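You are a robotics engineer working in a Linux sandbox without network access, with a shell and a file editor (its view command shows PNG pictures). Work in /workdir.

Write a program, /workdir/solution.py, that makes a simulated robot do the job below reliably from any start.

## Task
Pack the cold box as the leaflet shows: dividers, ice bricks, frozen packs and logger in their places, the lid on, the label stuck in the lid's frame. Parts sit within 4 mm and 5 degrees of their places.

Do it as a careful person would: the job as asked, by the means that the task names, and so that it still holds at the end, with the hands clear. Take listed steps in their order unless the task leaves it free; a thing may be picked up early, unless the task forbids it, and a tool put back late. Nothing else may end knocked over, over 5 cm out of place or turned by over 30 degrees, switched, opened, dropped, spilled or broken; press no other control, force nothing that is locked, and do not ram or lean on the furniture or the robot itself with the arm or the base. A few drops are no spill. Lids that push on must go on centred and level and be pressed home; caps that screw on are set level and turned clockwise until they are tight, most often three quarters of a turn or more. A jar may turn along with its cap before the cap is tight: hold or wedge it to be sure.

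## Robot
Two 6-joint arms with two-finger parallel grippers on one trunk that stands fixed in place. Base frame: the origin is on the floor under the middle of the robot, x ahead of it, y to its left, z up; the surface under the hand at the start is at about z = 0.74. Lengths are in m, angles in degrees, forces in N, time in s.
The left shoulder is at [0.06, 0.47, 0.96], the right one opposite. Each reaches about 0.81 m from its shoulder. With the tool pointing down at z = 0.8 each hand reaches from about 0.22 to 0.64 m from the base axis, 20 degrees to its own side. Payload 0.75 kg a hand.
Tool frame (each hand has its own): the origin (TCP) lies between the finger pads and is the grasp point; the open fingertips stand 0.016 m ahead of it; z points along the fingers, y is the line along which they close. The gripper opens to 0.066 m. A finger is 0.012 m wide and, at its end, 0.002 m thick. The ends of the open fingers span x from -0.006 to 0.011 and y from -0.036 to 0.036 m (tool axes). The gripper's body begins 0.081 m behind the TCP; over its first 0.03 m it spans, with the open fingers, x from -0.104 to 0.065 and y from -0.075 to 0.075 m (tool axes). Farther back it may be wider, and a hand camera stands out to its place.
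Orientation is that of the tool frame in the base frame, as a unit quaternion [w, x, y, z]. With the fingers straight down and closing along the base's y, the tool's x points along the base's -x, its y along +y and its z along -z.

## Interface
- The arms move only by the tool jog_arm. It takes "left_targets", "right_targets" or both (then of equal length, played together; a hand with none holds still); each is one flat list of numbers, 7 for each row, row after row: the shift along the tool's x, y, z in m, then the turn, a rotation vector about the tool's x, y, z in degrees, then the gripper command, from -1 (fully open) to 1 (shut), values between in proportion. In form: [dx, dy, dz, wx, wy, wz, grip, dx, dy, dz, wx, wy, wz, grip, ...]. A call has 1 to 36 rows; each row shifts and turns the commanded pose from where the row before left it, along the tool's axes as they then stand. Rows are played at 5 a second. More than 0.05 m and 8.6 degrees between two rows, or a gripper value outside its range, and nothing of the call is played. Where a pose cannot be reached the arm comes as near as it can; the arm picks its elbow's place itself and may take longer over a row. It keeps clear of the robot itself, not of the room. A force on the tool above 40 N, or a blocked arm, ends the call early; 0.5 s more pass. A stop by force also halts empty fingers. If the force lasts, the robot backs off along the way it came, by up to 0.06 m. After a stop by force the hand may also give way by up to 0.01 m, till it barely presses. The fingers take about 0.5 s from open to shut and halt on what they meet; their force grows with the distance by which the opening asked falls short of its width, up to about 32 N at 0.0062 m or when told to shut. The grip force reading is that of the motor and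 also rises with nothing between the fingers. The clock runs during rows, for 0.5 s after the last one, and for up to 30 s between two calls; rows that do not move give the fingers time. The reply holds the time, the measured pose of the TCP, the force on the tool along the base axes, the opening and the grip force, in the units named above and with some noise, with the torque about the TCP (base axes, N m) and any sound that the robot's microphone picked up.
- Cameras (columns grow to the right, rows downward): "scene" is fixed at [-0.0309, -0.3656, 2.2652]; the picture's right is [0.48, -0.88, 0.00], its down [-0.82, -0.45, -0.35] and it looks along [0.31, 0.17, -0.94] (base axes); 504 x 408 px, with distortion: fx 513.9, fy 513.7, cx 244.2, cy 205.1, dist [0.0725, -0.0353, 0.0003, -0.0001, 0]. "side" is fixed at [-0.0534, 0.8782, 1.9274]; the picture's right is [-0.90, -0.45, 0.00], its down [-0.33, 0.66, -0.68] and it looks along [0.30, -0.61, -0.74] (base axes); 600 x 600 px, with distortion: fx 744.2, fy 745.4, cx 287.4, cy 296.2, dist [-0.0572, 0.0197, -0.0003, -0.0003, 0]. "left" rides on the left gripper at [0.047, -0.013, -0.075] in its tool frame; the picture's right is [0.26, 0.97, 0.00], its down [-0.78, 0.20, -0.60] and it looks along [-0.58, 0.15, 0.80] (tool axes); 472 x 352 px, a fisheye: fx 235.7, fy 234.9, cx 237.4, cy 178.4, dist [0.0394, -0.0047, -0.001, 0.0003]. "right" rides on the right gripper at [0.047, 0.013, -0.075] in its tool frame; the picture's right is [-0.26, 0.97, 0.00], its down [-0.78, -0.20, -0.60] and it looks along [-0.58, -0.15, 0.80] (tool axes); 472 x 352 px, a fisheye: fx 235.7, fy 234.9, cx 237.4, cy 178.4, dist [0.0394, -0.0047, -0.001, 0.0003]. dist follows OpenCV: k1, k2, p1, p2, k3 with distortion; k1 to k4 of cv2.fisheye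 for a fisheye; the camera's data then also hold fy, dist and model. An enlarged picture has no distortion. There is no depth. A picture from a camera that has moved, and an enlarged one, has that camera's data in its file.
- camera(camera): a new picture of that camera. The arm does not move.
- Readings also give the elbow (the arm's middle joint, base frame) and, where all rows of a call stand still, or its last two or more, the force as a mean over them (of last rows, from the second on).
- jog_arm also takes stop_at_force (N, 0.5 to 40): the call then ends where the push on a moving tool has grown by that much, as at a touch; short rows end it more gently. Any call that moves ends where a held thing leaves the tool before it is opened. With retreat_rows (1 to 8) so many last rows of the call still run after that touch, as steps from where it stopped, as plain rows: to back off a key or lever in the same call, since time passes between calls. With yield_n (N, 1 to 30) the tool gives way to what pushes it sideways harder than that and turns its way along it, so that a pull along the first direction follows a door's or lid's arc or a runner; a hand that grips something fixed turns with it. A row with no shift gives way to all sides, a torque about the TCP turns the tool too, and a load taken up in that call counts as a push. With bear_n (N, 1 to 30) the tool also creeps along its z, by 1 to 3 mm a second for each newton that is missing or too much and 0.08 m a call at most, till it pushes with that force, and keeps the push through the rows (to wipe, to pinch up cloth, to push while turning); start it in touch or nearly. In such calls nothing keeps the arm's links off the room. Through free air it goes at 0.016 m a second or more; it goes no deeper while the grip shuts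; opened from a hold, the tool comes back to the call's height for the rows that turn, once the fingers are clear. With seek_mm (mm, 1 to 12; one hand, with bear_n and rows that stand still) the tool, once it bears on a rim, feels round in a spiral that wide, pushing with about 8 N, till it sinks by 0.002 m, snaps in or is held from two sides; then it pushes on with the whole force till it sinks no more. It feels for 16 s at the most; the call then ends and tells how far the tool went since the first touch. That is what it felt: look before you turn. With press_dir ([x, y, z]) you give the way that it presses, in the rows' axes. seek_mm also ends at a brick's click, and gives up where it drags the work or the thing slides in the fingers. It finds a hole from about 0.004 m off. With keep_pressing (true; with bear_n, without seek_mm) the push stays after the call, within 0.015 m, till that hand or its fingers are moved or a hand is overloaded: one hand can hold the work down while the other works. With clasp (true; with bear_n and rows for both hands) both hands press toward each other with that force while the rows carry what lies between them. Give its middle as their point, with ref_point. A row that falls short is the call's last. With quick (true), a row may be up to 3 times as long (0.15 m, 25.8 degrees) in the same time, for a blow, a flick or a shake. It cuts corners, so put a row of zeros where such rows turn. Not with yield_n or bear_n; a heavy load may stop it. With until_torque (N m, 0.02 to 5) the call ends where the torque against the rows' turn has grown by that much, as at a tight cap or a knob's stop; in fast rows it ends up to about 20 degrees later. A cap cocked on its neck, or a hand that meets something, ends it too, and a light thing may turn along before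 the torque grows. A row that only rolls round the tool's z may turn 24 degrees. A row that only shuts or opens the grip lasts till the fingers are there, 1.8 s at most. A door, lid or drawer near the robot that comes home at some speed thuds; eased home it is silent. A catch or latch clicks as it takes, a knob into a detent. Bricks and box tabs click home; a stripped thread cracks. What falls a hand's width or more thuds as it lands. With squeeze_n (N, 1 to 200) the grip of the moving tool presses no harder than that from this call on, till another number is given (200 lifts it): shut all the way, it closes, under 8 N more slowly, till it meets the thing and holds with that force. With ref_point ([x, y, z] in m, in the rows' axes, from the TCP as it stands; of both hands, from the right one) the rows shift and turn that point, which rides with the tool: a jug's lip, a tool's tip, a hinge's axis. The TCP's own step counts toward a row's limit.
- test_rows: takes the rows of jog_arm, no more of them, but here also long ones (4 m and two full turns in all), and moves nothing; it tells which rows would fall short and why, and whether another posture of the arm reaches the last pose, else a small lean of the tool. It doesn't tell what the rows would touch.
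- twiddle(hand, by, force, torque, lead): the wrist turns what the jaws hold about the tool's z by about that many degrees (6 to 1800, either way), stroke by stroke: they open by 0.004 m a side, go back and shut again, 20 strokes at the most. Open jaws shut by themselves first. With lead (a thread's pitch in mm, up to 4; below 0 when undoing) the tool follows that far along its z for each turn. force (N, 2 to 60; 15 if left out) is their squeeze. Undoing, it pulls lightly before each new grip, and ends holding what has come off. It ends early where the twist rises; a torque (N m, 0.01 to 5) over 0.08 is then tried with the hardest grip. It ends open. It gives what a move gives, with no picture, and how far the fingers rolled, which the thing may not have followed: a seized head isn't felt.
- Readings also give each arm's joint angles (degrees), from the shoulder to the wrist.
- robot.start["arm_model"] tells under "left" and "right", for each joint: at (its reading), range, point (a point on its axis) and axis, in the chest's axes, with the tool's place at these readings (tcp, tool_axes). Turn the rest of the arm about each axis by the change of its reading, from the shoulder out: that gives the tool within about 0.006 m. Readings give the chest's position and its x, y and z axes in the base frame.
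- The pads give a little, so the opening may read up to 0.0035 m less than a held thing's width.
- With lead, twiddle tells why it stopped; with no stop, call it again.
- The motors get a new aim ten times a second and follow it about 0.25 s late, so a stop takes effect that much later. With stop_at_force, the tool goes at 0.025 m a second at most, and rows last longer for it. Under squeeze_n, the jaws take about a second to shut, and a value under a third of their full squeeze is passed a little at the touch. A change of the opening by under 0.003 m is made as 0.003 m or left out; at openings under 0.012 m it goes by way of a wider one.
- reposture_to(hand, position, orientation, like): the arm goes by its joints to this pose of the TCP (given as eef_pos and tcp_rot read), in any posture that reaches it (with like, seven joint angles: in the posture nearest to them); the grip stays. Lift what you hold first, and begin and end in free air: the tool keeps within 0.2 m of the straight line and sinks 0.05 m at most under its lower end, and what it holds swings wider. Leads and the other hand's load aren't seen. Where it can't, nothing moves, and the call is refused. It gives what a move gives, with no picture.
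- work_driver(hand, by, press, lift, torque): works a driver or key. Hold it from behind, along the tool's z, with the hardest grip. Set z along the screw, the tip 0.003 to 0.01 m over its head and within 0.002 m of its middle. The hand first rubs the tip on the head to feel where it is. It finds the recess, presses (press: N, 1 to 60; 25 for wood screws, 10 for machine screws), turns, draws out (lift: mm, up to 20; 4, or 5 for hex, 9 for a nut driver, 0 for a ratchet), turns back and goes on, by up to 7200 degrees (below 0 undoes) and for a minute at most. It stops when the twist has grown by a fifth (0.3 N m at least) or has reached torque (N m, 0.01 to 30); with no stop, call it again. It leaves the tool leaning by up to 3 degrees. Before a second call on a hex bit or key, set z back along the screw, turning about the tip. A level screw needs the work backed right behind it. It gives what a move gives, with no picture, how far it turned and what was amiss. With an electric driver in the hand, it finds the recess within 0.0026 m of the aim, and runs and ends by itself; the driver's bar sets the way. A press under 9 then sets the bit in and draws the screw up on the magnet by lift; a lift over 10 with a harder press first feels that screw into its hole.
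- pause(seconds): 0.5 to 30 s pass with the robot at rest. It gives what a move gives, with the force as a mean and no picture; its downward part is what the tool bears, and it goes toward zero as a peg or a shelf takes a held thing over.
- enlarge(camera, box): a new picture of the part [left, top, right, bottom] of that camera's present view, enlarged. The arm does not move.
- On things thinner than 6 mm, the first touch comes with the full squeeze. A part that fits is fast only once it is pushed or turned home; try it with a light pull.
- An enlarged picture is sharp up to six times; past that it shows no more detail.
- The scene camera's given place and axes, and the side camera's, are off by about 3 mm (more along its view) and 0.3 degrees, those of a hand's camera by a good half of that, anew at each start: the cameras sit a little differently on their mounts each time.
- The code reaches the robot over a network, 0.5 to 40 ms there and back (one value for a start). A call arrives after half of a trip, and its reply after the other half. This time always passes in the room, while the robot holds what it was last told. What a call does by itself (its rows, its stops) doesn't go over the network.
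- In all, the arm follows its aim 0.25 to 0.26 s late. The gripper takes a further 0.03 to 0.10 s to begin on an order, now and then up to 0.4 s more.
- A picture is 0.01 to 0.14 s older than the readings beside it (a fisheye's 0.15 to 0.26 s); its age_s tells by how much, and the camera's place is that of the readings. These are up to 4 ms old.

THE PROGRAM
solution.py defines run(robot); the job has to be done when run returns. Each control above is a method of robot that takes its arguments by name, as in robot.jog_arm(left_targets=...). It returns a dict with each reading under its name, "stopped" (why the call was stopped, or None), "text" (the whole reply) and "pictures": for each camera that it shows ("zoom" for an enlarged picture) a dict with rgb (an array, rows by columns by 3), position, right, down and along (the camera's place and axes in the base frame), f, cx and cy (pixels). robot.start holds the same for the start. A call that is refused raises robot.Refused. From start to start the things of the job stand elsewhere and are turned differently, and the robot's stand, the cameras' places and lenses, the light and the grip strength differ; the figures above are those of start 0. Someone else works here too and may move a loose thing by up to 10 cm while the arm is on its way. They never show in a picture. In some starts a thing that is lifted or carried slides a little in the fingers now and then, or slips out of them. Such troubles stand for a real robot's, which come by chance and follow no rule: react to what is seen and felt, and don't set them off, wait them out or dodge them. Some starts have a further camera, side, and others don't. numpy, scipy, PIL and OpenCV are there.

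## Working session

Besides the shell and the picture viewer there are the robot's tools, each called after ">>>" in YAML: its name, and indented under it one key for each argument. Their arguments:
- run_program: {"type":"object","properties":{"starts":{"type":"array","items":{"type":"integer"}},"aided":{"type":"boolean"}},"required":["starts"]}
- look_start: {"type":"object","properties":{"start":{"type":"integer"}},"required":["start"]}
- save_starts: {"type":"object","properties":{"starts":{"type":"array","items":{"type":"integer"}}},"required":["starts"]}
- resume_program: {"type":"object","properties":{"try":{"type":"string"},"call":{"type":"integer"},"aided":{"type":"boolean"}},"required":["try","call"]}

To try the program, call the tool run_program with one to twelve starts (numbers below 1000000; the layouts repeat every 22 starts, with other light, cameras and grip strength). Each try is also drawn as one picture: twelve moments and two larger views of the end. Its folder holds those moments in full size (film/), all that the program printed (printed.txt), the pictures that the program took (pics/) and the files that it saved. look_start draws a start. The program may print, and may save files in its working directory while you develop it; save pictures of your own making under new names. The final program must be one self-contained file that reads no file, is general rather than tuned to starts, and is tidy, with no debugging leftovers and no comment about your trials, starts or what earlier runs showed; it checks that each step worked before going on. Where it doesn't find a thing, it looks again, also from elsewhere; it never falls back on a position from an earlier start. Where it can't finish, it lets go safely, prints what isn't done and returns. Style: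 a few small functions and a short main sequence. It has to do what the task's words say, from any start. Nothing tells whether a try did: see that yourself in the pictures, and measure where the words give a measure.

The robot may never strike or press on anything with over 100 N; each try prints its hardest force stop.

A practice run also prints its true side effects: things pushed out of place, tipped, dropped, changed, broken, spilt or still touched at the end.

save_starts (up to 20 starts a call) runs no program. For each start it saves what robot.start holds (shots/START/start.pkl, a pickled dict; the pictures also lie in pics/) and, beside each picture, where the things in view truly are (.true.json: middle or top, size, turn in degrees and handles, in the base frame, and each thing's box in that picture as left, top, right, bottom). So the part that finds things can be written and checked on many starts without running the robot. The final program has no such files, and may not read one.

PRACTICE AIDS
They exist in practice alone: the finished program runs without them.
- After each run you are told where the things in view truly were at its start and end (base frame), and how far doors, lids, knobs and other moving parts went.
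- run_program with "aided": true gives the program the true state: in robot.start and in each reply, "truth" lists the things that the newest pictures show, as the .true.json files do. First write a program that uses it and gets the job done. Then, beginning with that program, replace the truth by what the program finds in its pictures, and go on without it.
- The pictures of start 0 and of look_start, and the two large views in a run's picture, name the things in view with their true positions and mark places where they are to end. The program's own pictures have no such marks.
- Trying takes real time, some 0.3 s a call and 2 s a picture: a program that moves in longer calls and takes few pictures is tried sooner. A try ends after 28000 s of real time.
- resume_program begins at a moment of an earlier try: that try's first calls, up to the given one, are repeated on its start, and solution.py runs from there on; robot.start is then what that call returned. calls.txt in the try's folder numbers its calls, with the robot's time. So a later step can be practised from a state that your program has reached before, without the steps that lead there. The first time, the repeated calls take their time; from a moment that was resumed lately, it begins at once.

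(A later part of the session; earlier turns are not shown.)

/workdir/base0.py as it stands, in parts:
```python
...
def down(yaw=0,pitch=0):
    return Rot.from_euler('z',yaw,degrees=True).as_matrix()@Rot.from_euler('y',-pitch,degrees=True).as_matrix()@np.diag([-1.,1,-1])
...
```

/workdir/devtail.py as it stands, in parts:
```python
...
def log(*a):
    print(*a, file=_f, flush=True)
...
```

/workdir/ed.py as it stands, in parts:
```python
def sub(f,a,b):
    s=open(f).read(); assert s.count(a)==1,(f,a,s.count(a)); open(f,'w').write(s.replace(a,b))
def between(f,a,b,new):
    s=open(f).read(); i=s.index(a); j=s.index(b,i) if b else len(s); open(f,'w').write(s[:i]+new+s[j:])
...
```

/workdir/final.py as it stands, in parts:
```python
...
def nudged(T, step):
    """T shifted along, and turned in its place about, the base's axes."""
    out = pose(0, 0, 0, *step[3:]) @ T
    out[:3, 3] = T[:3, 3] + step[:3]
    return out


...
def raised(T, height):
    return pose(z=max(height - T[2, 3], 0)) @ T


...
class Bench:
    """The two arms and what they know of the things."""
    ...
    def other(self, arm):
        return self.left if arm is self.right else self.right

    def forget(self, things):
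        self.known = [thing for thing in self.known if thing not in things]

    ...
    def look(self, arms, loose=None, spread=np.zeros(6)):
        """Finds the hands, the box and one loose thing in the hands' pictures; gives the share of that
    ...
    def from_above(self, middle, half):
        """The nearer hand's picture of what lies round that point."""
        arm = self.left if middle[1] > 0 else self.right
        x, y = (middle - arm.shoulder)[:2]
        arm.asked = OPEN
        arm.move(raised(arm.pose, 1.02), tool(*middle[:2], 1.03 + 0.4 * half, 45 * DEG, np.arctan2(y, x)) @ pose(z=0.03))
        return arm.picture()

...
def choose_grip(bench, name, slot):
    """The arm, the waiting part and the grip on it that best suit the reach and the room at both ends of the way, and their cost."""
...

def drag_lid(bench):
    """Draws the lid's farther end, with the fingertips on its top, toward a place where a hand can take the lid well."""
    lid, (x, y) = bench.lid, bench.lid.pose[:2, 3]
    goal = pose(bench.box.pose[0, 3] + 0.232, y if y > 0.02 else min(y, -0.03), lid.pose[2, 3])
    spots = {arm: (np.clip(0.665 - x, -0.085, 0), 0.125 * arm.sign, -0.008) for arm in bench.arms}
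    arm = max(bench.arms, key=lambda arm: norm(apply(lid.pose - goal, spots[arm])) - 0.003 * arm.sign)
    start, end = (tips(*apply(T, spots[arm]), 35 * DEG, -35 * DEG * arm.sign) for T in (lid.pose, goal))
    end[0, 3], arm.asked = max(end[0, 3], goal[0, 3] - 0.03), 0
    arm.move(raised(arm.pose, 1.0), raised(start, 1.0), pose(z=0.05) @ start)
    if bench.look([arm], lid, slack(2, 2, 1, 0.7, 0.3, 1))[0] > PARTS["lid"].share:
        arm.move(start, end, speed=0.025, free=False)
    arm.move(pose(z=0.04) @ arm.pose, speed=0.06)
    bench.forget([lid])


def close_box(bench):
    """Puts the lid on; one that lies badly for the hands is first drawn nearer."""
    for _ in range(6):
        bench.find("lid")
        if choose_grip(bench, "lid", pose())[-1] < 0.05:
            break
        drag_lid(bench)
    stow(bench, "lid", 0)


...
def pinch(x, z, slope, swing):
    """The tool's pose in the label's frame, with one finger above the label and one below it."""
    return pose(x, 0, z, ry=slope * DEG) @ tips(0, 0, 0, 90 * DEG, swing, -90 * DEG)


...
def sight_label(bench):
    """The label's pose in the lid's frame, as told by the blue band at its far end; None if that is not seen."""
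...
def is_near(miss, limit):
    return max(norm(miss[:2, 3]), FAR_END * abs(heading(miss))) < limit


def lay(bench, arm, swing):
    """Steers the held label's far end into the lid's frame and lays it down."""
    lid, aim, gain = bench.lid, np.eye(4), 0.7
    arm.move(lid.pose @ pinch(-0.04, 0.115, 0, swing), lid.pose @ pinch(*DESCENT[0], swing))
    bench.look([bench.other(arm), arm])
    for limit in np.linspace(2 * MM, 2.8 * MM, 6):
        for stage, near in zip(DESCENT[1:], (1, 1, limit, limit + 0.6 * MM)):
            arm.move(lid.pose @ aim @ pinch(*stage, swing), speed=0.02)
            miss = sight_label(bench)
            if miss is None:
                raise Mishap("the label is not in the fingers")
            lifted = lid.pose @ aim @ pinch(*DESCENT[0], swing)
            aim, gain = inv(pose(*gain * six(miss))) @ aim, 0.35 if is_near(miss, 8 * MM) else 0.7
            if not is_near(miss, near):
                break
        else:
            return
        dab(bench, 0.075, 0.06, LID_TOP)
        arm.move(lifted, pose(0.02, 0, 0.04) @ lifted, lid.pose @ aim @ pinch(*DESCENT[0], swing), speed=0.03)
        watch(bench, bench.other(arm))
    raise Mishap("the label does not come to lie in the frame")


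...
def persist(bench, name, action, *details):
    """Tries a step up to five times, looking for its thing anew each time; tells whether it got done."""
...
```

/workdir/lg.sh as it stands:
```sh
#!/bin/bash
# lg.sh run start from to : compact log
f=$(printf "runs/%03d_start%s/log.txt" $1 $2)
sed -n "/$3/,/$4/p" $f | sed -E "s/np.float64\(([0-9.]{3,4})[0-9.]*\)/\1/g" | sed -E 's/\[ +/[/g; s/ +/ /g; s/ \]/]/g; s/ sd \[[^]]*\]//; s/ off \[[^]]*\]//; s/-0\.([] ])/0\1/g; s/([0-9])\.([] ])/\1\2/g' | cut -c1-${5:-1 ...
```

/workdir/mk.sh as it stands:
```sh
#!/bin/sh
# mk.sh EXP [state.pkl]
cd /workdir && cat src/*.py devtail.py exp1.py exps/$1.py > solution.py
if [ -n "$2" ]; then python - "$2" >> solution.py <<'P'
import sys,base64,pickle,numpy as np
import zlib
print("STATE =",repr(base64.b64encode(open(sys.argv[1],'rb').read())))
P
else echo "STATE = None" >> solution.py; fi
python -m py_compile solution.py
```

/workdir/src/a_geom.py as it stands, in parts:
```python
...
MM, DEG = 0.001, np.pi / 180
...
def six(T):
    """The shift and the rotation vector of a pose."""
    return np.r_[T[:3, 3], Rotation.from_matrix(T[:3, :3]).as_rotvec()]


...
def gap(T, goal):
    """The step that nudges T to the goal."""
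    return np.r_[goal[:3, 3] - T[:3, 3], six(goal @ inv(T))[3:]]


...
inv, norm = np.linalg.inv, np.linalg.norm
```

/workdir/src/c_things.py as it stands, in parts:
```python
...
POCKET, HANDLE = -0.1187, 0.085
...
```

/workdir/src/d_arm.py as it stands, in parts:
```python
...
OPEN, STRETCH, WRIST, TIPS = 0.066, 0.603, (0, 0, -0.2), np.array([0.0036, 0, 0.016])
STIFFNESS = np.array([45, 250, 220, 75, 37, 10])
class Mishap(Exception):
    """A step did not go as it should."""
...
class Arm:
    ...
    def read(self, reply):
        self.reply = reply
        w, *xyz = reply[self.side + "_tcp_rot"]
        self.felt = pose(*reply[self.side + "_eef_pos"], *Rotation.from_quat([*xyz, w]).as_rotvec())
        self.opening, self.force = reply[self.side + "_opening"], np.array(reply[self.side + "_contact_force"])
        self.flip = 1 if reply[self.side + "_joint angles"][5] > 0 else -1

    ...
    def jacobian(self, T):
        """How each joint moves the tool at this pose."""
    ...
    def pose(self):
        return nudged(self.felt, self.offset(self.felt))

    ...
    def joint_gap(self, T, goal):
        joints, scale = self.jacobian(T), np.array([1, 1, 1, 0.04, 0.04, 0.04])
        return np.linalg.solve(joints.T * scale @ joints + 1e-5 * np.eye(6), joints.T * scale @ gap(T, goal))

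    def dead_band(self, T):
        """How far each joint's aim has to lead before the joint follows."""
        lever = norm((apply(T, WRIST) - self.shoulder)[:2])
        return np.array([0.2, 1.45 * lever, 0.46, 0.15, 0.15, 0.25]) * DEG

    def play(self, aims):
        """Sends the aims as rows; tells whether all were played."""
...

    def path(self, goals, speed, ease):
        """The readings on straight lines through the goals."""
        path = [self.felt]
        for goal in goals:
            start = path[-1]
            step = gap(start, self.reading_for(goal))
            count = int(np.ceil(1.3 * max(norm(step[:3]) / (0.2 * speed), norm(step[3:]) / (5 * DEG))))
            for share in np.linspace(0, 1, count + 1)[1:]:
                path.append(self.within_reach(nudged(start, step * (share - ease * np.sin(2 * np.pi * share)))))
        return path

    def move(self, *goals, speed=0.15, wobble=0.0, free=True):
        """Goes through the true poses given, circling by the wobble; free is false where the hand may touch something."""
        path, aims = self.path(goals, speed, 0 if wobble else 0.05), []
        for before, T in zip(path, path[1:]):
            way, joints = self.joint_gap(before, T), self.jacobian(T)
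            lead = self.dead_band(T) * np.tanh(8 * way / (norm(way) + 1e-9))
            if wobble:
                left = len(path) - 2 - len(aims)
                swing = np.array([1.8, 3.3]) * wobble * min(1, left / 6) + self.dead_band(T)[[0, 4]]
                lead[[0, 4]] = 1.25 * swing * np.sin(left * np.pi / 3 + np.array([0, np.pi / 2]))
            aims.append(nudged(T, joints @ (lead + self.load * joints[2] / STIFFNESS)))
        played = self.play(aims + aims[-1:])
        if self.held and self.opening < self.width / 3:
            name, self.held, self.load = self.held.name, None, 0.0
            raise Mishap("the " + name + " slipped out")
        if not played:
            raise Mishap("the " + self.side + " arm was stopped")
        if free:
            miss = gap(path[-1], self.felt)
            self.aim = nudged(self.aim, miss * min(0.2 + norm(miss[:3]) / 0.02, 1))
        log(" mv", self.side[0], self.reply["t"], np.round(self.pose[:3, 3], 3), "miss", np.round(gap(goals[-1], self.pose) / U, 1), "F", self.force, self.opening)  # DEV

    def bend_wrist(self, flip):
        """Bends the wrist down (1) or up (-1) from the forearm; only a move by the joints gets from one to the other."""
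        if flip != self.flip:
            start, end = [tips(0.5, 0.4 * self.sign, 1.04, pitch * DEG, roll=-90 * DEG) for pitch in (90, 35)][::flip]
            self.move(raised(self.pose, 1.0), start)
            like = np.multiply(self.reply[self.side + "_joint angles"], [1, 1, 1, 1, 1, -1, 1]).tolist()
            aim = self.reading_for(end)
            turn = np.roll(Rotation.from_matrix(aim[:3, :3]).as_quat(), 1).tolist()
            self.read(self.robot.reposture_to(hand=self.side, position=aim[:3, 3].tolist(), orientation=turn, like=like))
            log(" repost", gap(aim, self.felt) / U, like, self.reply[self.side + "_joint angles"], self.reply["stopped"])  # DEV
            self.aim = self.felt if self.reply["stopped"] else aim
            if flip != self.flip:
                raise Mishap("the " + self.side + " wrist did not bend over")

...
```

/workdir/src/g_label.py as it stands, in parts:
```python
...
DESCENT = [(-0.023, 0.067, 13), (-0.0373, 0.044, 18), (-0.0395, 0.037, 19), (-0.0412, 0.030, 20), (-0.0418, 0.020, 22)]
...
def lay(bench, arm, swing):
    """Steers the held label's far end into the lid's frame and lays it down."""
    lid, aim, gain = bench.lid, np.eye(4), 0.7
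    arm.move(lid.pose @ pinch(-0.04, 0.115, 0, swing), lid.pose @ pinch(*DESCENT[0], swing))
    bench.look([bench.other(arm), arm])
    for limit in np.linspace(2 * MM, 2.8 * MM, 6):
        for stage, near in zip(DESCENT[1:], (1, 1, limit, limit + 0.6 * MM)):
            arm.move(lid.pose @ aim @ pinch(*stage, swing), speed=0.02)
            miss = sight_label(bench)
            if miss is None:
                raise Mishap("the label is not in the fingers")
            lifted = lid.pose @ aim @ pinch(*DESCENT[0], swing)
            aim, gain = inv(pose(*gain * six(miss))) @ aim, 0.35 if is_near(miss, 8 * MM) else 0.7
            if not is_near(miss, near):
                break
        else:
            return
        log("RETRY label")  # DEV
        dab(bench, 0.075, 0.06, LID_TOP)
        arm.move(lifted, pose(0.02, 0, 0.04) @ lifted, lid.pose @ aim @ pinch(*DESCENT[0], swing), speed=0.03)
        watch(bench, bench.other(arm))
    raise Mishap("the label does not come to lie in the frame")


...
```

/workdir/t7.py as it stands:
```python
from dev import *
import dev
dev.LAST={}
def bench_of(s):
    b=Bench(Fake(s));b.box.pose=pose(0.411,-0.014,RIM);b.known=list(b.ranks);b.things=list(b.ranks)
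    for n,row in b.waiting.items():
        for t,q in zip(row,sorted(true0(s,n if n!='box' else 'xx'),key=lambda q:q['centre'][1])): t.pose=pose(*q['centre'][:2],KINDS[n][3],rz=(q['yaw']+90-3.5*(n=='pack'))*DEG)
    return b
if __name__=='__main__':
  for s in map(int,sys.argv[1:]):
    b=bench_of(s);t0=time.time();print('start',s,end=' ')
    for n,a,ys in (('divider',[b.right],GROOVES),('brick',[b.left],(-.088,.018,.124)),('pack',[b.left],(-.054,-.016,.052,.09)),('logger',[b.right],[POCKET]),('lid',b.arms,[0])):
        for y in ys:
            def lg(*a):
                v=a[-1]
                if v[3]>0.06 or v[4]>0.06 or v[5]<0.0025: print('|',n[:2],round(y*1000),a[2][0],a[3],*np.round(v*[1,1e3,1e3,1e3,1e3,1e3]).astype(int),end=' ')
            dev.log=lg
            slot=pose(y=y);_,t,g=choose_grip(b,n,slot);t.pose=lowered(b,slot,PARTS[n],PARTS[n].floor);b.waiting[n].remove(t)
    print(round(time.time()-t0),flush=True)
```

```bash
cd /workdir && cat ed.py; for s in 60 66; do echo "=== $s"; ./lg.sh 36 $s "## lid fetch" "## label" 150 | grep -E "^##|plan|survey|TRUE|EVENT|STOP|see r" | cut -c1-120 | head -60; done
```

```text
def sub(f,a,b):
    s=open(f).read(); assert s.count(a)==1,(f,a,s.count(a)); open(f,'w').write(s.replace(a,b))
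def between(f,a,b,new):
    s=open(f).read(); i=s.index(a); j=s.index(b,i) if b else len(s); open(f,'w').write(s[:i]+new+s[j:])
A,B,C,D,E,F,G,H=['src/'+n+'.py' for n in 'a_geom b_vision c_things d_arm e_scene f_job g_label h_main'.split()]
=== 60
## lid fetch
 plan 0.13 right 0 [35 -0.012 -0.01 0.008 0.132 0.004]
EVENT drag
 see r 0.86 [-0.3 -0.1 0.7 -0.1 0.1 0.1] box [408.6 -17.1 -0.1] li0.86/179 # 128
 TRUE [0.646, -0.012, 0.765] -90.0 0 [0.74, 0.79] est-true [0.7 1.2 0.7] rot [-0.1 0.1 0.3]
survey lid [642.6 -19.2 770 0 0 -0.6] [0.98] [448] # 129
 plan 0.119 right 0 [35 -0.008 -0.01 0.007 0.122 0.004]
EVENT drag
 see r 0.91 [-0.3 0 0.5 -0.1 0.1 0.1] box [408.6 -17.1 -0.1] li0.91/187 # 130
 TRUE [0.644, -0.017, 0.765] -91.0 0 [0.74, 0.79] est-true [0.6 1.1 0.5] rot [-0.1 0.1 -0.4]
survey lid [644.8 -21.8 770 0 0 -0.5] [0.97] [446] # 131
 plan 0.098 right 0 [30 -0.024 -0.01 0.011 0.096 0.005]
EVENT drag
 see r 0.94 [-0.3 0.2 0.4 0 0 -0.1] box [408.6 -17.1 -0.1] li0.94/193 # 132
 TRUE [0.647, -0.02, 0.765] -91.0 0 [0.74, 0.79] est-true [-0.1 1.7 0.4] rot [0 0 -0.6]
survey lid [644.8 -24.8 770 0 0 -0.8] [0.981] [453] # 133
 plan 0.083 right 0 [30 -0.024 -0.01 0.011 0.081 0.005]
EVENT drag
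 see r 0.92 [-0.2 0 0.3 0 0.1 0] box [408.6 -17.1 -0.1] li0.92/194 # 134
 TRUE [0.647, -0.023, 0.765] -91.0 0 [0.74, 0.79] est-true [0 1.6 0.3] rot [0 0.1 -0.7]
survey lid [645.7 -24.7 770 0 0 -0.9] [0.978] [453] # 135
 plan 0.088 right 0 [30 -0.024 -0.01 0.011 0.087 0.005]
EVENT drag
 see r 0.93 [-0.3 -0.2 0.2 -0.1 0.1 0.1] box [408.6 -17.1 -0.1] li0.93/192 # 136
 TRUE [0.647, -0.022, 0.765] -91.0 0 [0.74, 0.79] est-true [0.8 0.4 0.2] rot [-0.1 0.1 -0.8]
survey lid [645.7 -25.8 770 0 0 -1.5] [0.985] [464] # 137
 plan 0.086 right 0 [30 -0.024 -0.01 0.011 0.085 0.004]
EVENT drag
 see r 0.92 [-0.2 0.1 0.3 0 0 0] box [408.6 -17.1 -0.1] li0.92/186 # 138
 TRUE [0.647, -0.024, 0.765] -91.0 0 [0.74, 0.79] est-true [0.9 1.6 0.3] rot [0 0 -1.4]
## lid 0
survey lid [649 -24.4 770 0 0 -1.1] [0.98] [496] # 139
 plan 0.091 right 0 [30 -0.028 -0.01 0.013 0.088 0.004]
 see r 0.92 [0.7 -0.6 0.8 0.4 0.1 -0.1] box [408.9 -17.1 -0.1] li0.92/232 # 141
 TRUE [0.651, -0.022, 0.765] -91.0 0 [0.74, 0.79] est-true [0.8 0.6 0.8] rot [0.4 0.1 -1.1]
 see r 0.9 [1.5 -0.6 0 0.1 -0.1 -0.1] box [408.9 -17.4 -0.1] la0.97/62 li0.90/122 # 143
 TRUE [0.412, -0.016, 0.948] -90.0 1 [0.921, 0.974] est-true [0.4 1.4 0.3] rot [0 -0.3 -0.3]
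 see r 0.9 None box [408.9 -17.8 -0.1] bo0.90/43 li0.88/404 # 144
 see r 0.85 [-1 -1.4 0.3 0.2 -0.1 -0.3] box [408.9 -16.9 -0.1] bo0.98/47 li0.85/411 # 146
 TRUE [0.409, -0.016, 0.92] -90.0 0 [0.895, 0.945] est-true [1.2 0.2 0.6] rot [0.2 0 -0.2]
## label
=== 66
## lid fetch
 plan 0.018 right 0 [35 -0.012 -0.01 0.008 0.02 0.012]
## lid 0
 plan 0.018 right 0 [35 -0.012 -0.01 0.008 0.02 0.012]
 see r 0.93 [-0.2 -1.2 0.8 0.5 -0.1 0] box [414.3 -15 -0.4] li0.93/233 # 141
 TRUE [0.655, -0.019, 0.765] -86.0 0 [0.74, 0.79] est-true [1.7 0.5 0.8] rot [0.5 -0.1 3.9]
EVENT right hand out of reach, approached as far as the arm can: row 4 (row 4: the arm is stretched; short by 0.01 m and
STOP right None [-260.213 0.203 38.948 -0.639 1.119 -4.986] [36.7, 63.6, 0.0, 13.2, -15.9, 72.2, 35.9]
EVENT the right arm was stopped # 142 # 143
## lid fetch
survey lid [665 -18 770 0 0 3.2] [0.972] [495] # 144
 plan 0.069 right 0 [35 -0.016 -0.01 0.01 0.069 0.013]
EVENT drag
 see r 0.93 [-1.1 -0.3 0.2 0 0.1 -0.1] box [414.3 -15 -0.4] li0.93/192 # 145
 TRUE [0.66, -0.017, 0.765] -87.0 0 [0.74, 0.79] est-true [0.6 1.2 0.2] rot [0 0.1 3.5]
survey lid [653.5 -26.6 770 0 0 -0.3] [0.98] [451] # 146
 plan 0.063 right 0 [35 0 -0.01 0.003 0.069 0.013]
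EVENT drag
 see r 0.95 [-1 0.1 0.1 0 0.1 -0.1] box [414.3 -15 -0.4] li0.95/183 # 147
 TRUE [0.648, -0.025, 0.765] -90.0 0 [0.74, 0.79] est-true [1.3 1 0.1] rot [0 0.1 0]
survey lid [653.9 -26.8 770 0 0 -0.7] [0.978] [450] # 148
 plan 0.063 right 0 [35 0 -0.01 0.003 0.07 0.013]
EVENT drag
 see r 0.96 [-1 0.1 0.2 0 0.1 0] box [414.3 -15 -0.4] li0.95/191 # 149
 TRUE [0.649, -0.025, 0.765] -91.0 0 [0.74, 0.79] est-true [0.7 0.9 0.2] rot [0 0.1 -0.4]
survey lid [654.4 -26.7 770 0 0 -1.1] [0.978] [451] # 150
 plan 0.063 right 0 [35 0 -0.01 0.003 0.07 0.013]
EVENT drag
 see r 0.94 [-1.4 -0.2 -0.1 0.1 0 0] box [414.3 -15 -0.4] li0.94/186 # 151
 TRUE [0.649, -0.025, 0.765] -91.0 0 [0.74, 0.79] est-true [0.8 0.7 -0.1] rot [0.1 0 -0.7]
survey lid [656.5 -27.6 770 0 0 -1.3] [0.985] [456] # 152
 plan 0.066 right 0 [30 -0.02 -0.01 0.01 0.066 0.012]
EVENT drag
 see r 0.96 [-0.6 -0.2 0.2 0 0 -0.1] box [414.3 -15 -0.4] li0.95/191 # 153
 TRUE [0.651, -0.026, 0.765] -91.0 0 [0.74, 0.79] est-true [1.7 0.8 0.2] rot [0 0 -1.1]
survey lid [656.4 -28.5 770 0 0 -1.6] [0.981] [455] # 154
 plan 0.066 right 0 [30 -0.02 -0.01 0.01 0.066 0.012]
EVENT drag
 TRUE [0.651, -0.027, 0.765] -91.0 0 [0.74, 0.79] est-true [2.3 2 0.5] rot [0.1 0 -1.3]
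## lid 0
survey lid [653.7 -29.3 770 0 0 -0.3] [0.98] [452] # 156
 plan 0.061 right 0 [35 0 -0.01 0.003 0.068 0.013]
 see r 0.93 [0.4 -1.5 0.4 0.6 0 -0.1] box [414.6 -14.9 -0.4] li0.93/221 # 158
 TRUE [0.649, -0.028, 0.765] -90.0 0 [0.74, 0.79] est-true [1.7 -0.3 0.4] rot [0.6 0 -0.1]
 see r 0.78 [-1.6 -0.7 0 -0.6 -0.1 0] box [414.6 -15.1 -0.4] la0.95/61 li0.78/100 # 160
 TRUE [0.41, -0.015, 0.951] -90.0 1 [0.923, 0.979] est-true [-0.1 1.4 1.1] rot [-0.4 -0.6 -0.1]
 see r 0.95 None box [414.7 -16.1 -0.4] bo0.95/42 li0.84/405 # 161
 see r 0.8 [-0.8 -1.2 0.7 0.2 0.1 -0.2] box [414.8 -14.7 -0.4] bo0.96/43 li0.80/384 # 164
 TRUE [0.409, -0.016, 0.92] -90.0 0 [0.895, 0.945] est-true [1.2 0.3 0.7] rot [0.2 0.1 -0.2]
## label
```

```bash
cd /workdir; ./lg.sh 36 66 "## lid 0" "EVENT the right" 250 | head -14; grep "EVENT right hand" runs/036_start66/log.txt; grep -B6 -A1 "EVENT right hand" runs/029_start40/log.txt | sed -E 's/ +/ /g' | cut -c1-330; ./lg.sh 36 60 "## lid 0" "lower" 150 | head -16; cat t14.py
```

```text
## lid 0
 plan 0.018 right 0 [35 -0.012 -0.01 0.008 0.02 0.012]
 mv r 916.9 [0.646 -0.108 0.845] miss [-0.6 -1.8 -7.6 0 0.5 -0.1] F [3 1.7 2.6] 0.0661
 see r 0.93 [-0.2 -1.2 0.8 0.5 -0.1 0] box [414.3 -15 -0.4] li0.93/233 # 141
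 loc r [-0.1 0.6 -1.8 -0.2 0.1 0]
 TRUE [0.655, -0.019, 0.765] -86.0 0 [0.74, 0.79] est-true [1.7 0.5 0.8] rot [0.5 -0.1 3.9]
 mv r 918.5 [0.647 -0.106 0.821] miss [0.1 1.2 1.3 -0.2 0 0.1] F [3.1 1.6 3] 0.0441
 mv r 920.2 [0.646 -0.106 0.788] miss [-0.8 1.7 -1.8 -0.3 0.5 0.4] F [-7.3 -5.3 4.3] 0.0441
 grip r 0.0232 30.2
 in hand [0.715 0 2.168 0 -0.414 0]
 mv r 923.7 [0.648 -0.105 0.857] miss [1 0.7 -1.9 -0.1 0.3 -0.1] F [14.1 10.4 -4.3] 0.0232
EVENT right hand out of reach, approached as far as the arm can: row 4 (row 4: the arm is stretched; short by 0.01 m and 0.0 degrees)
STOP right None [-260.213 0.203 38.948 -0.639 1.119 -4.986] [36.7, 63.6, 0.0, 13.2, -15.9, 72.2, 35.9]
EVENT the right arm was stopped
EVENT right hand out of reach, approached as far as the arm can: row 4 (row 4: the arm is stretched; short by 0.01 m and 0.0 degrees)
 TRUE [0.603, -0.202, 0.782] -65.0 0 [0.74, 0.825] est-true [1.6 0.6 0.1] rot [-0.6 -0.1 24.2]
 mv r 772.0 [ 0.603 -0.195 0.855] miss [ 0.5 0.8 -1.2 -0.1 0.5 0.2] F [1.1 0.2 3.6] 0.0397
 mv r 773.5 [ 0.605 -0.195 0.827] miss [2.1 1.8 1.4 0. 0.2 0.2] F [3.3 1.6 3.6] 0.0397
 grip r 0.017 28.0
 in hand [-2.496 0. -0.814 0. -0.165 0. ]
 mv r 777.0 [ 0.605 -0.193 0.893] miss [ 0.6 1.4 -3.9 -0.1 0.8 -0.1] F [-0.4 -0.2 -6.7] 0.017
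EVENT right hand out of reach, approached as far as the arm can: row 5 (row 5: the arm is stretched; short by 0.022 m and 1.0 degrees)
STOP right None [-198.479 63.082 28.708 1.375 -0.865 -23.684] [27.2, 55.0, 0.0, 14.3, -1.4, 95.7, 5.4]
## lid 0
 mv r 963.2 [0.149 -0.172 1.03] miss [-1.1 -1.5 -0.5 0 -1.5 -0.2] F [1.4 -6.5 -2.1] 0.0
survey lid [649 -24.4 770 0 0 -1.1] [0.98] [496] # 139
 plan 0.091 right 0 [30 -0.028 -0.01 0.013 0.088 0.004]
 mv l 974.5 [0.407 0.252 1.074] miss [-1.5 -0.9 -1.1 -0.3 0.4 -0.3] F [-8.7 0.5 -3.8] 0.066
 see l 0.72 None box [408.9 -17.1 -0.1] bo0.72/543 di0.49/40 br0.78/31 br0.91/40 lo0.95/19 la0.99/76 pa0.87/55 pa0.63/40 pa0.61/45 pa0.83/57 li0.75/30 # 140
 loc l [-1.2 -0.2 -1.4 0.1 0.2 -0.1]
 mv r 981.5 [0.613 -0.105 0.848] miss [-1.7 4.1 -5.4 -0.2 0.5 0.2] F [-11.5 -9.8 0.7] 0.0656
 see r 0.92 [0.7 -0.6 0.8 0.4 0.1 -0.1] box [408.9 -17.1 -0.1] li0.92/232 # 141
 loc r [-0.3 0.3 -1.3 -0.2 0 0.1]
 TRUE [0.651, -0.022, 0.765] -91.0 0 [0.74, 0.79] est-true [0.8 0.6 0.8] rot [0.4 0.1 -1.1]
 mv r 983.0 [0.615 -0.107 0.828] miss [0.3 2.5 7.3 0.6 -0.4 0] F [-1.1 -0.5 3.5] 0.0439
 mv r 984.7 [0.614 -0.109 0.789] miss [-1.1 0.3 -2.1 -0.1 0.3 0.1] F [-7.5 -4.6 6.3] 0.0439
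 grip r 0.0231 28.1
 in hand [-0.102 0 1.907 0 0.184 0]
 mv r 988.1 [0.613 -0.111 0.85] miss [-2.2 -1.6 -9.4 -0.5 0.6 0] F [1 1.8 -6.9] 0.0231
from t7 import *
b=bench_of(4)
for n in ('divider','brick','pack','logger'): b.forget(b.waiting[n])
dev.log=lambda *a: print(a[1],a[2],a[-1],end=' ')
for x,y,r in [(0.651,-0.015,0),(0.64,-0.004,0),(0.643,-0.03,0),(0.645,0.019,-2),(0.663,0.037,4),(0.658,0.025,0),(0.68,-0.02,0),(0.68,-0.04,0),(0.70,-0.03,0),(0.66,-0.025,-6),(0.66,-0.025,6),(0.63,-0.03,0)]:
    b.lid.pose=pose(x,y,0.77,rz=r*DEG);t0=time.time();print(x,y,end=' ');choose_grip(b,'lid',pose());print(round(time.time()-t0,1))
```

```bash
cd /workdir && cp -r src src_bak036 && python - <<'E'
from ed import *
between(D,"    def move(self","        if self.held and self.opening",'''    def aims(self, path, wobble):
        """The aims that make the soft joints follow the path and circle round it by the wobble."""
        aims = []
        for before, T in zip(path, path[1:]):
            way, joints = self.joint_gap(before, T), self.jacobian(T)
            lead = self.dead_band(T) * np.tanh(8 * way / (norm(way) + 1e-9))
            if wobble:
                left = len(path) - 2 - len(aims)
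                swing = np.array([1.8, 3.3]) * wobble * min(1, left / 6) + self.dead_band(T)[[0, 4]]
                lead[[0, 4]] = 1.25 * swing * np.sin(left * np.pi / 3 + np.array([0, np.pi / 2]))
            aims.append(nudged(T, joints @ (lead + self.load * joints[2] / STIFFNESS)))
        return aims + aims[-1:]

    def move(self, *goals, speed=0.15, wobble=0.0, free=True):
        """Goes through the true poses given; free is false where the hand may touch something."""
        for pace in speed, speed / 2, speed / 3:
            path = self.path(goals, pace, 0 if wobble else 0.05)
            played = self.play(self.aims(path, wobble))
            if played or self.reply["stopped"]:
                break
''')
sub(F,'''        arm.asked = OPEN
        arm.move(raised(arm.pose, 1.04), post)
''','''        arm.move(raised(arm.pose, 0.97))
        arm.asked = OPEN
        arm.move(raised(arm.pose, 1.04), post)
''')
between(F,"def drag_lid","    spots = {arm",'''def drag_lid(bench, goal):
    """Draws the lid's farther end toward the goal, with the fingertips on its top."""
    log("EVENT drag")  # DEV
    lid, x = bench.lid, bench.lid.pose[0, 3]
''')
sub(F,'''        if choose_grip(bench, "lid", pose())[-1] < 0.05:
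            break
        drag_lid(bench)
''','''        _, y, z = bench.lid.pose[:3, 3]
        goal = pose(bench.box.pose[0, 3] + 0.232, y if y > 0.02 else min(y, -0.03), z)
        if norm(gap(bench.lid.pose, goal) * [1, 1, 0, 0, 0, 0.1]) < 0.012 or choose_grip(bench, "lid", pose())[-1] < 0.06:
            break
        drag_lid(bench, goal)
''')
between(G,"def lay(","        log(\"RETRY label",'''def lay(bench, arm, swing):
    """Steers the held label's far end into the lid's frame and lays it down."""
    lid, aim = bench.lid, np.eye(4)
    arm.move(lid.pose @ pinch(-0.04, 0.115, 0, swing), lid.pose @ pinch(*DESCENT[0], swing))
    bench.look([bench.other(arm), arm])
    for limit in np.linspace(2.6 * MM, 3.4 * MM, 6):
        for stage, near in zip(DESCENT[1:], (1, 1, 6 * MM, limit)):
            arm.move(lid.pose @ aim @ pinch(*stage, swing), speed=0.02)
            miss = sight_label(bench)
            if miss is None:
                raise Mishap("the label is not in the fingers")
            reached = pose(*six(inv(lid.pose) @ arm.pose @ inv(pinch(*stage, swing))) * [1, 1, 0, 0, 0, 1])
            aim, lifted = inv(miss) @ reached, lid.pose @ reached @ pinch(*DESCENT[0], swing)
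            if not is_near(miss, near):
                break
        else:
            return
''')
E
python - <<'E'
import re
s=open('/workdir/src/d_arm.py').read()
print(s[s.index("    def path"):s.index("    def bend_wrist")])
E
for s in 52 57 49 50 51 63; do t=$(grep "SAVE lid0" runs/036_start$s/log.txt | awk '{print $3}'); echo $s $t; done; head -3 runs/036_start52/calls.txt | cut -c1-200
```

```text
    def path(self, goals, speed, ease):
        """The readings on straight lines through the goals."""
        path = [self.felt]
        for goal in goals:
            start = path[-1]
            step = gap(start, self.reading_for(goal))
            count = int(np.ceil(1.3 * max(norm(step[:3]) / (0.2 * speed), norm(step[3:]) / (5 * DEG))))
            for share in np.linspace(0, 1, count + 1)[1:]:
                path.append(self.within_reach(nudged(start, step * (share - ease * np.sin(2 * np.pi * share)))))
        return path

    def aims(self, path, wobble):
        """The aims that make the soft joints follow the path and circle round it by the wobble."""
        aims = []
        for before, T in zip(path, path[1:]):
            way, joints = self.joint_gap(before, T), self.jacobian(T)
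            lead = self.dead_band(T) * np.tanh(8 * way / (norm(way) + 1e-9))
            if wobble:
                left = len(path) - 2 - len(aims)
                swing = np.array([1.8, 3.3]) * wobble * min(1, left / 6) + self.dead_band(T)[[0, 4]]
                lead[[0, 4]] = 1.25 * swing * np.sin(left * np.pi / 3 + np.array([0, np.pi / 2]))
            aims.append(nudged(T, joints @ (lead + self.load * joints[2] / STIFFNESS)))
        return aims + aims[-1:]

    def move(self, *goals, speed=0.15, wobble=0.0, free=True):
        """Goes through the true poses given; free is false where the hand may touch something."""
        for pace in speed, speed / 2, speed / 3:
            path = self.path(goals, pace, 0 if wobble else 0.05)
            played = self.play(self.aims(path, wobble))
            if played or self.reply["stopped"]:
                break
        if self.held and self.opening < self.width / 3:
            name, self.held, self.load = self.held.name, None, 0.0
            raise Mishap("the " + name + " slipped out")
        if not played:
            raise Mishap("the " + self.side + " arm was stopped")
        if free:
            miss = gap(path[-1], self.felt)
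            self.aim = nudged(self.aim, miss * min(0.2 + norm(miss[:3]) / 0.02, 1))
        log(" mv", self.side[0], self.reply["t"], np.round(self.pose[:3, 3], 3), "miss", np.round(gap(goals[-1], self.pose) / U, 1), "F", self.force, self.opening)  # DEV


52 888.0
57 912.8
49 881.5
50 858.0
51 883.3
63 865.2
1 3.3 s jog_arm
2 6.4 s jog_arm
3 6.4 s enlarge
```

```bash
cd /workdir && python - <<'E'
from ed import *
sub(F,'''        arm.move(raised(arm.pose, 0.97))
        arm.asked = OPEN
        arm.move(raised(arm.pose, 1.04), post)
''','''        arm.move(raised(arm.pose, 1.04))
        arm.asked = OPEN
        arm.move(post)
''')
E
cat > exps/tail3.py <<'E'
def main(robot):
    g = Bench(robot)
    persist(g, "box", prepare)
    g.forget(g.waiting["pack"] + g.waiting["brick"])
    persist(g, "logger", stow, "logger", POCKET)
    persist(g, "lid", close_box) and persist(g, "label", stick_label)
E
./mk.sh tail3 && echo ok
```

```text
ok
```

>>> run_program:
  starts: [53,57,35,40,60,66]
  aided: true

```text
start 53: the program ran to its end; ended at 441 s after 196 calls; force stops 5, the hardest at 52 N; side effects: none; picture: runs/037_start53/film.png
truly, at the start (base frame, m): card divider middle [0.364, -0.231, 0.799], turned -94.0 degrees; card divider middle [0.361, -0.27, 0.799], turned -94.0 degrees; card divider middle [0.358, -0.31, 0.799], turned -94.0 degrees; card divider middle [0.355, -0.35, 0.799], turned -94.0 degrees; card divider middle [0.353, -0.39, 0.799], turned -94.0 degrees; card divider middle [0.35, -0.43, 0.799], turned -94.0 degrees; ice brick middle [0.608, 0.327, 0.805], turned -105.0 degrees; ice brick middle [0.593, 0.271, 0.805], turned -105.0 degrees; ice brick middle [0.579, 0.214, 0.805], turned -105.0 degrees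; frozen portion pack middle [0.354, 0.426, 0.808], turned -80.0 degrees; frozen portion pack middle [0.362, 0.362, 0.808], turned -80.0 degrees; frozen portion pack middle [0.369, 0.299, 0.808], turned -80.0 degrees; frozen portion pack middle [0.376, 0.235, 0.808], turned -80.0 degrees; temperature logger middle [0.544, -0.303, 0.782], turned -92.0 degrees; cold box lid middle [0.651, -0.015, 0.765], turned -90.0 degrees; shipping label middle [0.554, -0.413, 0.815], turned -125.0 degrees
truly, at the end (base frame, m): card divider middle [0.367, -0.229, 0.799], turned -93.0 degrees; card divider middle [0.365, -0.269, 0.799], turned -93.0 degrees; card divider middle [0.362, -0.309, 0.799], turned -93.0 degrees; card divider middle [0.362, -0.349, 0.799], turned -93.0 degrees; card divider middle [0.357, -0.389, 0.799], turned -93.0 degrees; card divider middle [0.355, -0.429, 0.799], turned -93.0 degrees; ice brick middle [0.608, 0.327, 0.805], turned -105.0 degrees; ice brick middle [0.593, 0.271, 0.805], turned -105.0 degrees; ice brick middle [0.579, 0.214, 0.805], turned -105.0 degrees; frozen portion pack middle [0.354, 0.426, 0.808], turned -80.0 degrees; frozen portion pack middle [0.362, 0.362, 0.808], turned -80.0 degrees; frozen portion pack middle [0.369, 0.299, 0.808], turned -80.0 degrees; frozen portion pack middle [0.376, 0.235, 0.808], turned -80.0 degrees; temperature logger middle [0.41, -0.136, 0.845], turned -89.0 degrees; cold box lid middle [0.41, -0.017, 0.92], turned -90.0 degrees; shipping label middle [0.554, -0.413, 0.815], turned -125.0 degrees
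Trouble: the right arm was stopped
Trouble: the right arm was stopped
Trouble: the right arm was stopped
Trouble: the right arm was stopped
Trouble: the right arm was stopped

start 57: the program ran to its end; ended at 456 s after 208 calls; force stops 5, the hardest at 53 N; side effects: none; picture: runs/037_start57/film.png
truly, at the start (base frame, m): card divider middle [0.44, -0.244, 0.799], turned -105.0 degrees; card divider middle [0.429, -0.283, 0.799], turned -105.0 degrees; card divider middle [0.419, -0.322, 0.799], turned -105.0 degrees; card divider middle [0.409, -0.36, 0.799], turned -105.0 degrees; card divider middle [0.399, -0.399, 0.799], turned -105.0 degrees; card divider middle [0.388, -0.438, 0.799], turned -105.0 degrees; ice brick middle [0.602, 0.365, 0.805], turned -104.0 degrees; ice brick middle [0.588, 0.309, 0.805], turned -104.0 degrees; ice brick middle [0.574, 0.253, 0.805], turned -104.0 degrees; frozen portion pack middle [0.378, 0.401, 0.808], turned -87.0 degrees; frozen portion pack middle [0.377, 0.337, 0.808], turned -87.0 degrees; frozen portion pack middle [0.377, 0.273, 0.808], turned -87.0 degrees; frozen portion pack middle [0.376, 0.209, 0.808], turned -87.0 degrees; temperature logger middle [0.571, -0.231, 0.782], turned -78.0 degrees; cold box lid middle [0.656, 0.02, 0.765], turned -91.0 degrees; shipping label middle [0.611, -0.358, 0.815], turned -81.0 degrees
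truly, at the end (base frame, m): card divider middle [0.458, -0.244, 0.799], turned -101.0 degrees; card divider middle [0.45, -0.284, 0.799], turned -101.0 degrees; card divider middle [0.442, -0.323, 0.799], turned -101.0 degrees; card divider middle [0.435, -0.363, 0.799], turned -101.0 degrees; card divider middle [0.426, -0.401, 0.799], turned -101.0 degrees; card divider middle [0.418, -0.441, 0.799], turned -101.0 degrees; ice brick middle [0.602, 0.365, 0.805], turned -104.0 degrees; ice brick middle [0.588, 0.309, 0.805], turned -104.0 degrees; ice brick middle [0.574, 0.253, 0.805], turned -104.0 degrees; frozen portion pack middle [0.378, 0.401, 0.808], turned -87.0 degrees; frozen portion pack middle [0.377, 0.337, 0.808], turned -87.0 degrees; frozen portion pack middle [0.377, 0.273, 0.808], turned -87.0 degrees; frozen portion pack middle [0.376, 0.209, 0.808], turned -87.0 degrees; temperature logger middle [0.412, -0.135, 0.845], turned -90.0 degrees; cold box lid middle [0.413, -0.016, 0.92], turned -90.0 degrees; shipping label middle [0.611, -0.358, 0.815], turned -81.0 degrees
Trouble: the right arm was stopped
Trouble: the right arm was stopped
Trouble: the right arm was stopped
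Trouble: the right arm was stopped
Trouble: the right arm was stopped

start 35: the program ran to its end; ended at 460 s after 209 calls; force stops 5, the hardest at 54 N; side effects: none; picture: runs/037_start35/film.png
truly, at the start (base frame, m): card divider middle [0.44, -0.244, 0.799], turned -105.0 degrees; card divider middle [0.429, -0.283, 0.799], turned -105.0 degrees; card divider middle [0.419, -0.322, 0.799], turned -105.0 degrees; card divider middle [0.409, -0.36, 0.799], turned -105.0 degrees; card divider middle [0.399, -0.399, 0.799], turned -105.0 degrees; card divider middle [0.388, -0.438, 0.799], turned -105.0 degrees; ice brick middle [0.602, 0.365, 0.805], turned -104.0 degrees; ice brick middle [0.588, 0.309, 0.805], turned -104.0 degrees; ice brick middle [0.574, 0.253, 0.805], turned -104.0 degrees; frozen portion pack middle [0.378, 0.401, 0.808], turned -87.0 degrees; frozen portion pack middle [0.377, 0.337, 0.808], turned -87.0 degrees; frozen portion pack middle [0.377, 0.273, 0.808], turned -87.0 degrees; frozen portion pack middle [0.376, 0.209, 0.808], turned -87.0 degrees; temperature logger middle [0.571, -0.231, 0.782], turned -78.0 degrees; cold box lid middle [0.656, 0.02, 0.765], turned -91.0 degrees; shipping label middle [0.611, -0.358, 0.815], turned -81.0 degrees
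truly, at the end (base frame, m): card divider middle [0.456, -0.244, 0.799], turned -101.0 degrees; card divider middle [0.448, -0.283, 0.799], turned -101.0 degrees; card divider middle [0.44, -0.323, 0.799], turned -101.0 degrees; card divider middle [0.434, -0.363, 0.799], turned -101.0 degrees; card divider middle [0.425, -0.4, 0.799], turned -101.0 degrees; card divider middle [0.417, -0.44, 0.799], turned -101.0 degrees; ice brick middle [0.602, 0.365, 0.805], turned -104.0 degrees; ice brick middle [0.588, 0.309, 0.805], turned -104.0 degrees; ice brick middle [0.574, 0.253, 0.805], turned -104.0 degrees; frozen portion pack middle [0.378, 0.401, 0.808], turned -87.0 degrees; frozen portion pack middle [0.377, 0.337, 0.808], turned -87.0 degrees; frozen portion pack middle [0.377, 0.273, 0.808], turned -87.0 degrees; frozen portion pack middle [0.376, 0.209, 0.808], turned -87.0 degrees; temperature logger middle [0.41, -0.136, 0.845], turned -90.0 degrees; cold box lid middle [0.412, -0.017, 0.92], turned -90.0 degrees; shipping label middle [0.611, -0.358, 0.815], turned -81.0 degrees
Trouble: the right arm was stopped
Trouble: the right arm was stopped
Trouble: the right arm was stopped
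Trouble: the right arm was stopped
Trouble: the right arm was stopped

start 40: the program ran to its end; ended at 612 s after 253 calls; force stops 5, the hardest at 46 N; side effects: none; picture: runs/037_start40/film.png
truly, at the start (base frame, m): card divider middle [0.355, -0.22, 0.799], turned -94.0 degrees; card divider middle [0.352, -0.26, 0.799], turned -94.0 degrees; card divider middle [0.349, -0.3, 0.799], turned -94.0 degrees; card divider middle [0.346, -0.34, 0.799], turned -94.0 degrees; card divider middle [0.343, -0.38, 0.799], turned -94.0 degrees; card divider middle [0.34, -0.42, 0.799], turned -94.0 degrees; ice brick middle [0.609, 0.341, 0.805], turned -82.0 degrees; ice brick middle [0.617, 0.283, 0.805], turned -82.0 degrees; ice brick middle [0.625, 0.226, 0.805], turned -82.0 degrees; frozen portion pack middle [0.418, 0.439, 0.808], turned -99.0 degrees; frozen portion pack middle [0.404, 0.377, 0.808], turned -99.0 degrees; frozen portion pack middle [0.39, 0.314, 0.808], turned -99.0 degrees; frozen portion pack middle [0.376, 0.252, 0.808], turned -99.0 degrees; temperature logger middle [0.603, -0.202, 0.782], turned -65.0 degrees; cold box lid middle [0.645, 0.019, 0.765], turned -92.0 degrees; shipping label middle [0.549, -0.345, 0.815], turned -100.0 degrees
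truly, at the end (base frame, m): card divider middle [0.359, -0.217, 0.799], turned -93.0 degrees; card divider middle [0.357, -0.257, 0.799], turned -93.0 degrees; card divider middle [0.355, -0.297, 0.799], turned -93.0 degrees; card divider middle [0.354, -0.337, 0.799], turned -93.0 degrees; card divider middle [0.35, -0.377, 0.799], turned -93.0 degrees; card divider middle [0.347, -0.417, 0.799], turned -93.0 degrees; ice brick middle [0.609, 0.341, 0.805], turned -82.0 degrees; ice brick middle [0.617, 0.283, 0.805], turned -82.0 degrees; ice brick middle [0.625, 0.226, 0.805], turned -82.0 degrees; frozen portion pack middle [0.418, 0.439, 0.808], turned -99.0 degrees; frozen portion pack middle [0.404, 0.377, 0.808], turned -99.0 degrees; frozen portion pack middle [0.39, 0.314, 0.808], turned -99.0 degrees; frozen portion pack middle [0.376, 0.252, 0.808], turned -99.0 degrees; temperature logger middle [0.41, -0.136, 0.845], turned -91.0 degrees; cold box lid middle [0.409, -0.017, 0.92], turned -90.0 degrees; shipping label middle [0.549, -0.345, 0.815], turned -100.0 degrees
Trouble: the lid is not where it was
Trouble: the right arm was stopped
Trouble: the right arm was stopped
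Trouble: the right arm was stopped
Trouble: the right arm was stopped
Trouble: the right arm was stopped

start 60: the program ran to its end; ended at 476 s after 214 calls; force stops 4, the hardest at 57 N; side effects: none; picture: runs/037_start60/film.png
truly, at the start (base frame, m): card divider middle [0.356, -0.229, 0.799], turned -80.0 degrees; card divider middle [0.363, -0.269, 0.799], turned -80.0 degrees; card divider middle [0.37, -0.308, 0.799], turned -80.0 degrees; card divider middle [0.378, -0.348, 0.799], turned -80.0 degrees; card divider middle [0.385, -0.387, 0.799], turned -80.0 degrees; card divider middle [0.392, -0.426, 0.799], turned -80.0 degrees; ice brick middle [0.643, 0.317, 0.805], turned -104.0 degrees; ice brick middle [0.629, 0.261, 0.805], turned -104.0 degrees; ice brick middle [0.615, 0.204, 0.805], turned -104.0 degrees; frozen portion pack middle [0.368, 0.442, 0.808], turned -88.0 degrees; frozen portion pack middle [0.366, 0.378, 0.808], turned -88.0 degrees; frozen portion pack middle [0.364, 0.314, 0.808], turned -88.0 degrees; frozen portion pack middle [0.362, 0.25, 0.808], turned -88.0 degrees; temperature logger middle [0.588, -0.211, 0.782], turned -96.0 degrees; cold box lid middle [0.646, -0.012, 0.765], turned -90.0 degrees; shipping label middle [0.548, -0.395, 0.815], turned -87.0 degrees
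truly, at the end (base frame, m): card divider middle [0.378, -0.223, 0.799], turned -76.0 degrees; card divider middle [0.387, -0.262, 0.799], turned -76.0 degrees; card divider middle [0.397, -0.301, 0.799], turned -76.0 degrees; card divider middle [0.406, -0.34, 0.799], turned -76.0 degrees; card divider middle [0.415, -0.379, 0.799], turned -76.0 degrees; card divider middle [0.416, -0.419, 0.799], turned -76.0 degrees; ice brick middle [0.643, 0.317, 0.805], turned -104.0 degrees; ice brick middle [0.629, 0.261, 0.805], turned -104.0 degrees; ice brick middle [0.615, 0.204, 0.805], turned -104.0 degrees; frozen portion pack middle [0.368, 0.442, 0.808], turned -88.0 degrees; frozen portion pack middle [0.366, 0.378, 0.808], turned -88.0 degrees; frozen portion pack middle [0.364, 0.314, 0.808], turned -88.0 degrees; frozen portion pack middle [0.362, 0.25, 0.808], turned -88.0 degrees; temperature logger middle [0.41, -0.135, 0.845], turned -90.0 degrees; cold box lid middle [0.41, -0.017, 0.92], turned -90.0 degrees; shipping label middle [0.551, -0.395, 0.818], turned -87.0 degrees
Trouble: the right arm was stopped
Trouble: the right arm was stopped
Trouble: the right arm was stopped
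Trouble: the right arm was stopped
Trouble: the label is not where it was

start 66: the program ran to its end; ended at 445 s after 196 calls; force stops 5, the hardest at 41 N; side effects: none; picture: runs/037_start66/film.png
truly, at the start (base frame, m): card divider middle [0.36, -0.284, 0.799], turned -84.0 degrees; card divider middle [0.364, -0.324, 0.799], turned -84.0 degrees; card divider middle [0.368, -0.364, 0.799], turned -84.0 degrees; card divider middle [0.372, -0.404, 0.799], turned -84.0 degrees; card divider middle [0.377, -0.443, 0.799], turned -84.0 degrees; card divider middle [0.381, -0.483, 0.799], turned -84.0 degrees; ice brick middle [0.571, 0.321, 0.805], turned -86.0 degrees; ice brick middle [0.575, 0.263, 0.805], turned -86.0 degrees; ice brick middle [0.579, 0.205, 0.805], turned -86.0 degrees; frozen portion pack middle [0.345, 0.434, 0.808], turned -69.0 degrees; frozen portion pack middle [0.364, 0.372, 0.808], turned -69.0 degrees; frozen portion pack middle [0.383, 0.311, 0.808], turned -69.0 degrees; frozen portion pack middle [0.402, 0.25, 0.808], turned -69.0 degrees; temperature logger middle [0.597, -0.278, 0.782], turned -83.0 degrees; cold box lid middle [0.655, -0.019, 0.765], turned -86.0 degrees; shipping label middle [0.566, -0.388, 0.815], turned -84.0 degrees
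truly, at the end (base frame, m): card divider middle [0.36, -0.284, 0.799], turned -84.0 degrees; card divider middle [0.365, -0.324, 0.799], turned -84.0 degrees; card divider middle [0.369, -0.364, 0.799], turned -84.0 degrees; card divider middle [0.379, -0.401, 0.799], turned -84.0 degrees; card divider middle [0.377, -0.443, 0.799], turned -84.0 degrees; card divider middle [0.382, -0.483, 0.799], turned -84.0 degrees; ice brick middle [0.571, 0.321, 0.805], turned -86.0 degrees; ice brick middle [0.575, 0.263, 0.805], turned -86.0 degrees; ice brick middle [0.579, 0.205, 0.805], turned -86.0 degrees; frozen portion pack middle [0.345, 0.434, 0.808], turned -69.0 degrees; frozen portion pack middle [0.364, 0.372, 0.808], turned -69.0 degrees; frozen portion pack middle [0.383, 0.311, 0.808], turned -69.0 degrees; frozen portion pack middle [0.402, 0.25, 0.808], turned -69.0 degrees; temperature logger middle [0.41, -0.135, 0.845], turned -89.0 degrees; cold box lid middle [0.41, -0.017, 0.92], turned -90.0 degrees; shipping label middle [0.566, -0.388, 0.815], turned -84.0 degrees
Trouble: the right arm was stopped
Trouble: the right arm was stopped
Trouble: the right arm was stopped
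Trouble: the right arm was stopped
Trouble: the right arm was stopped
```

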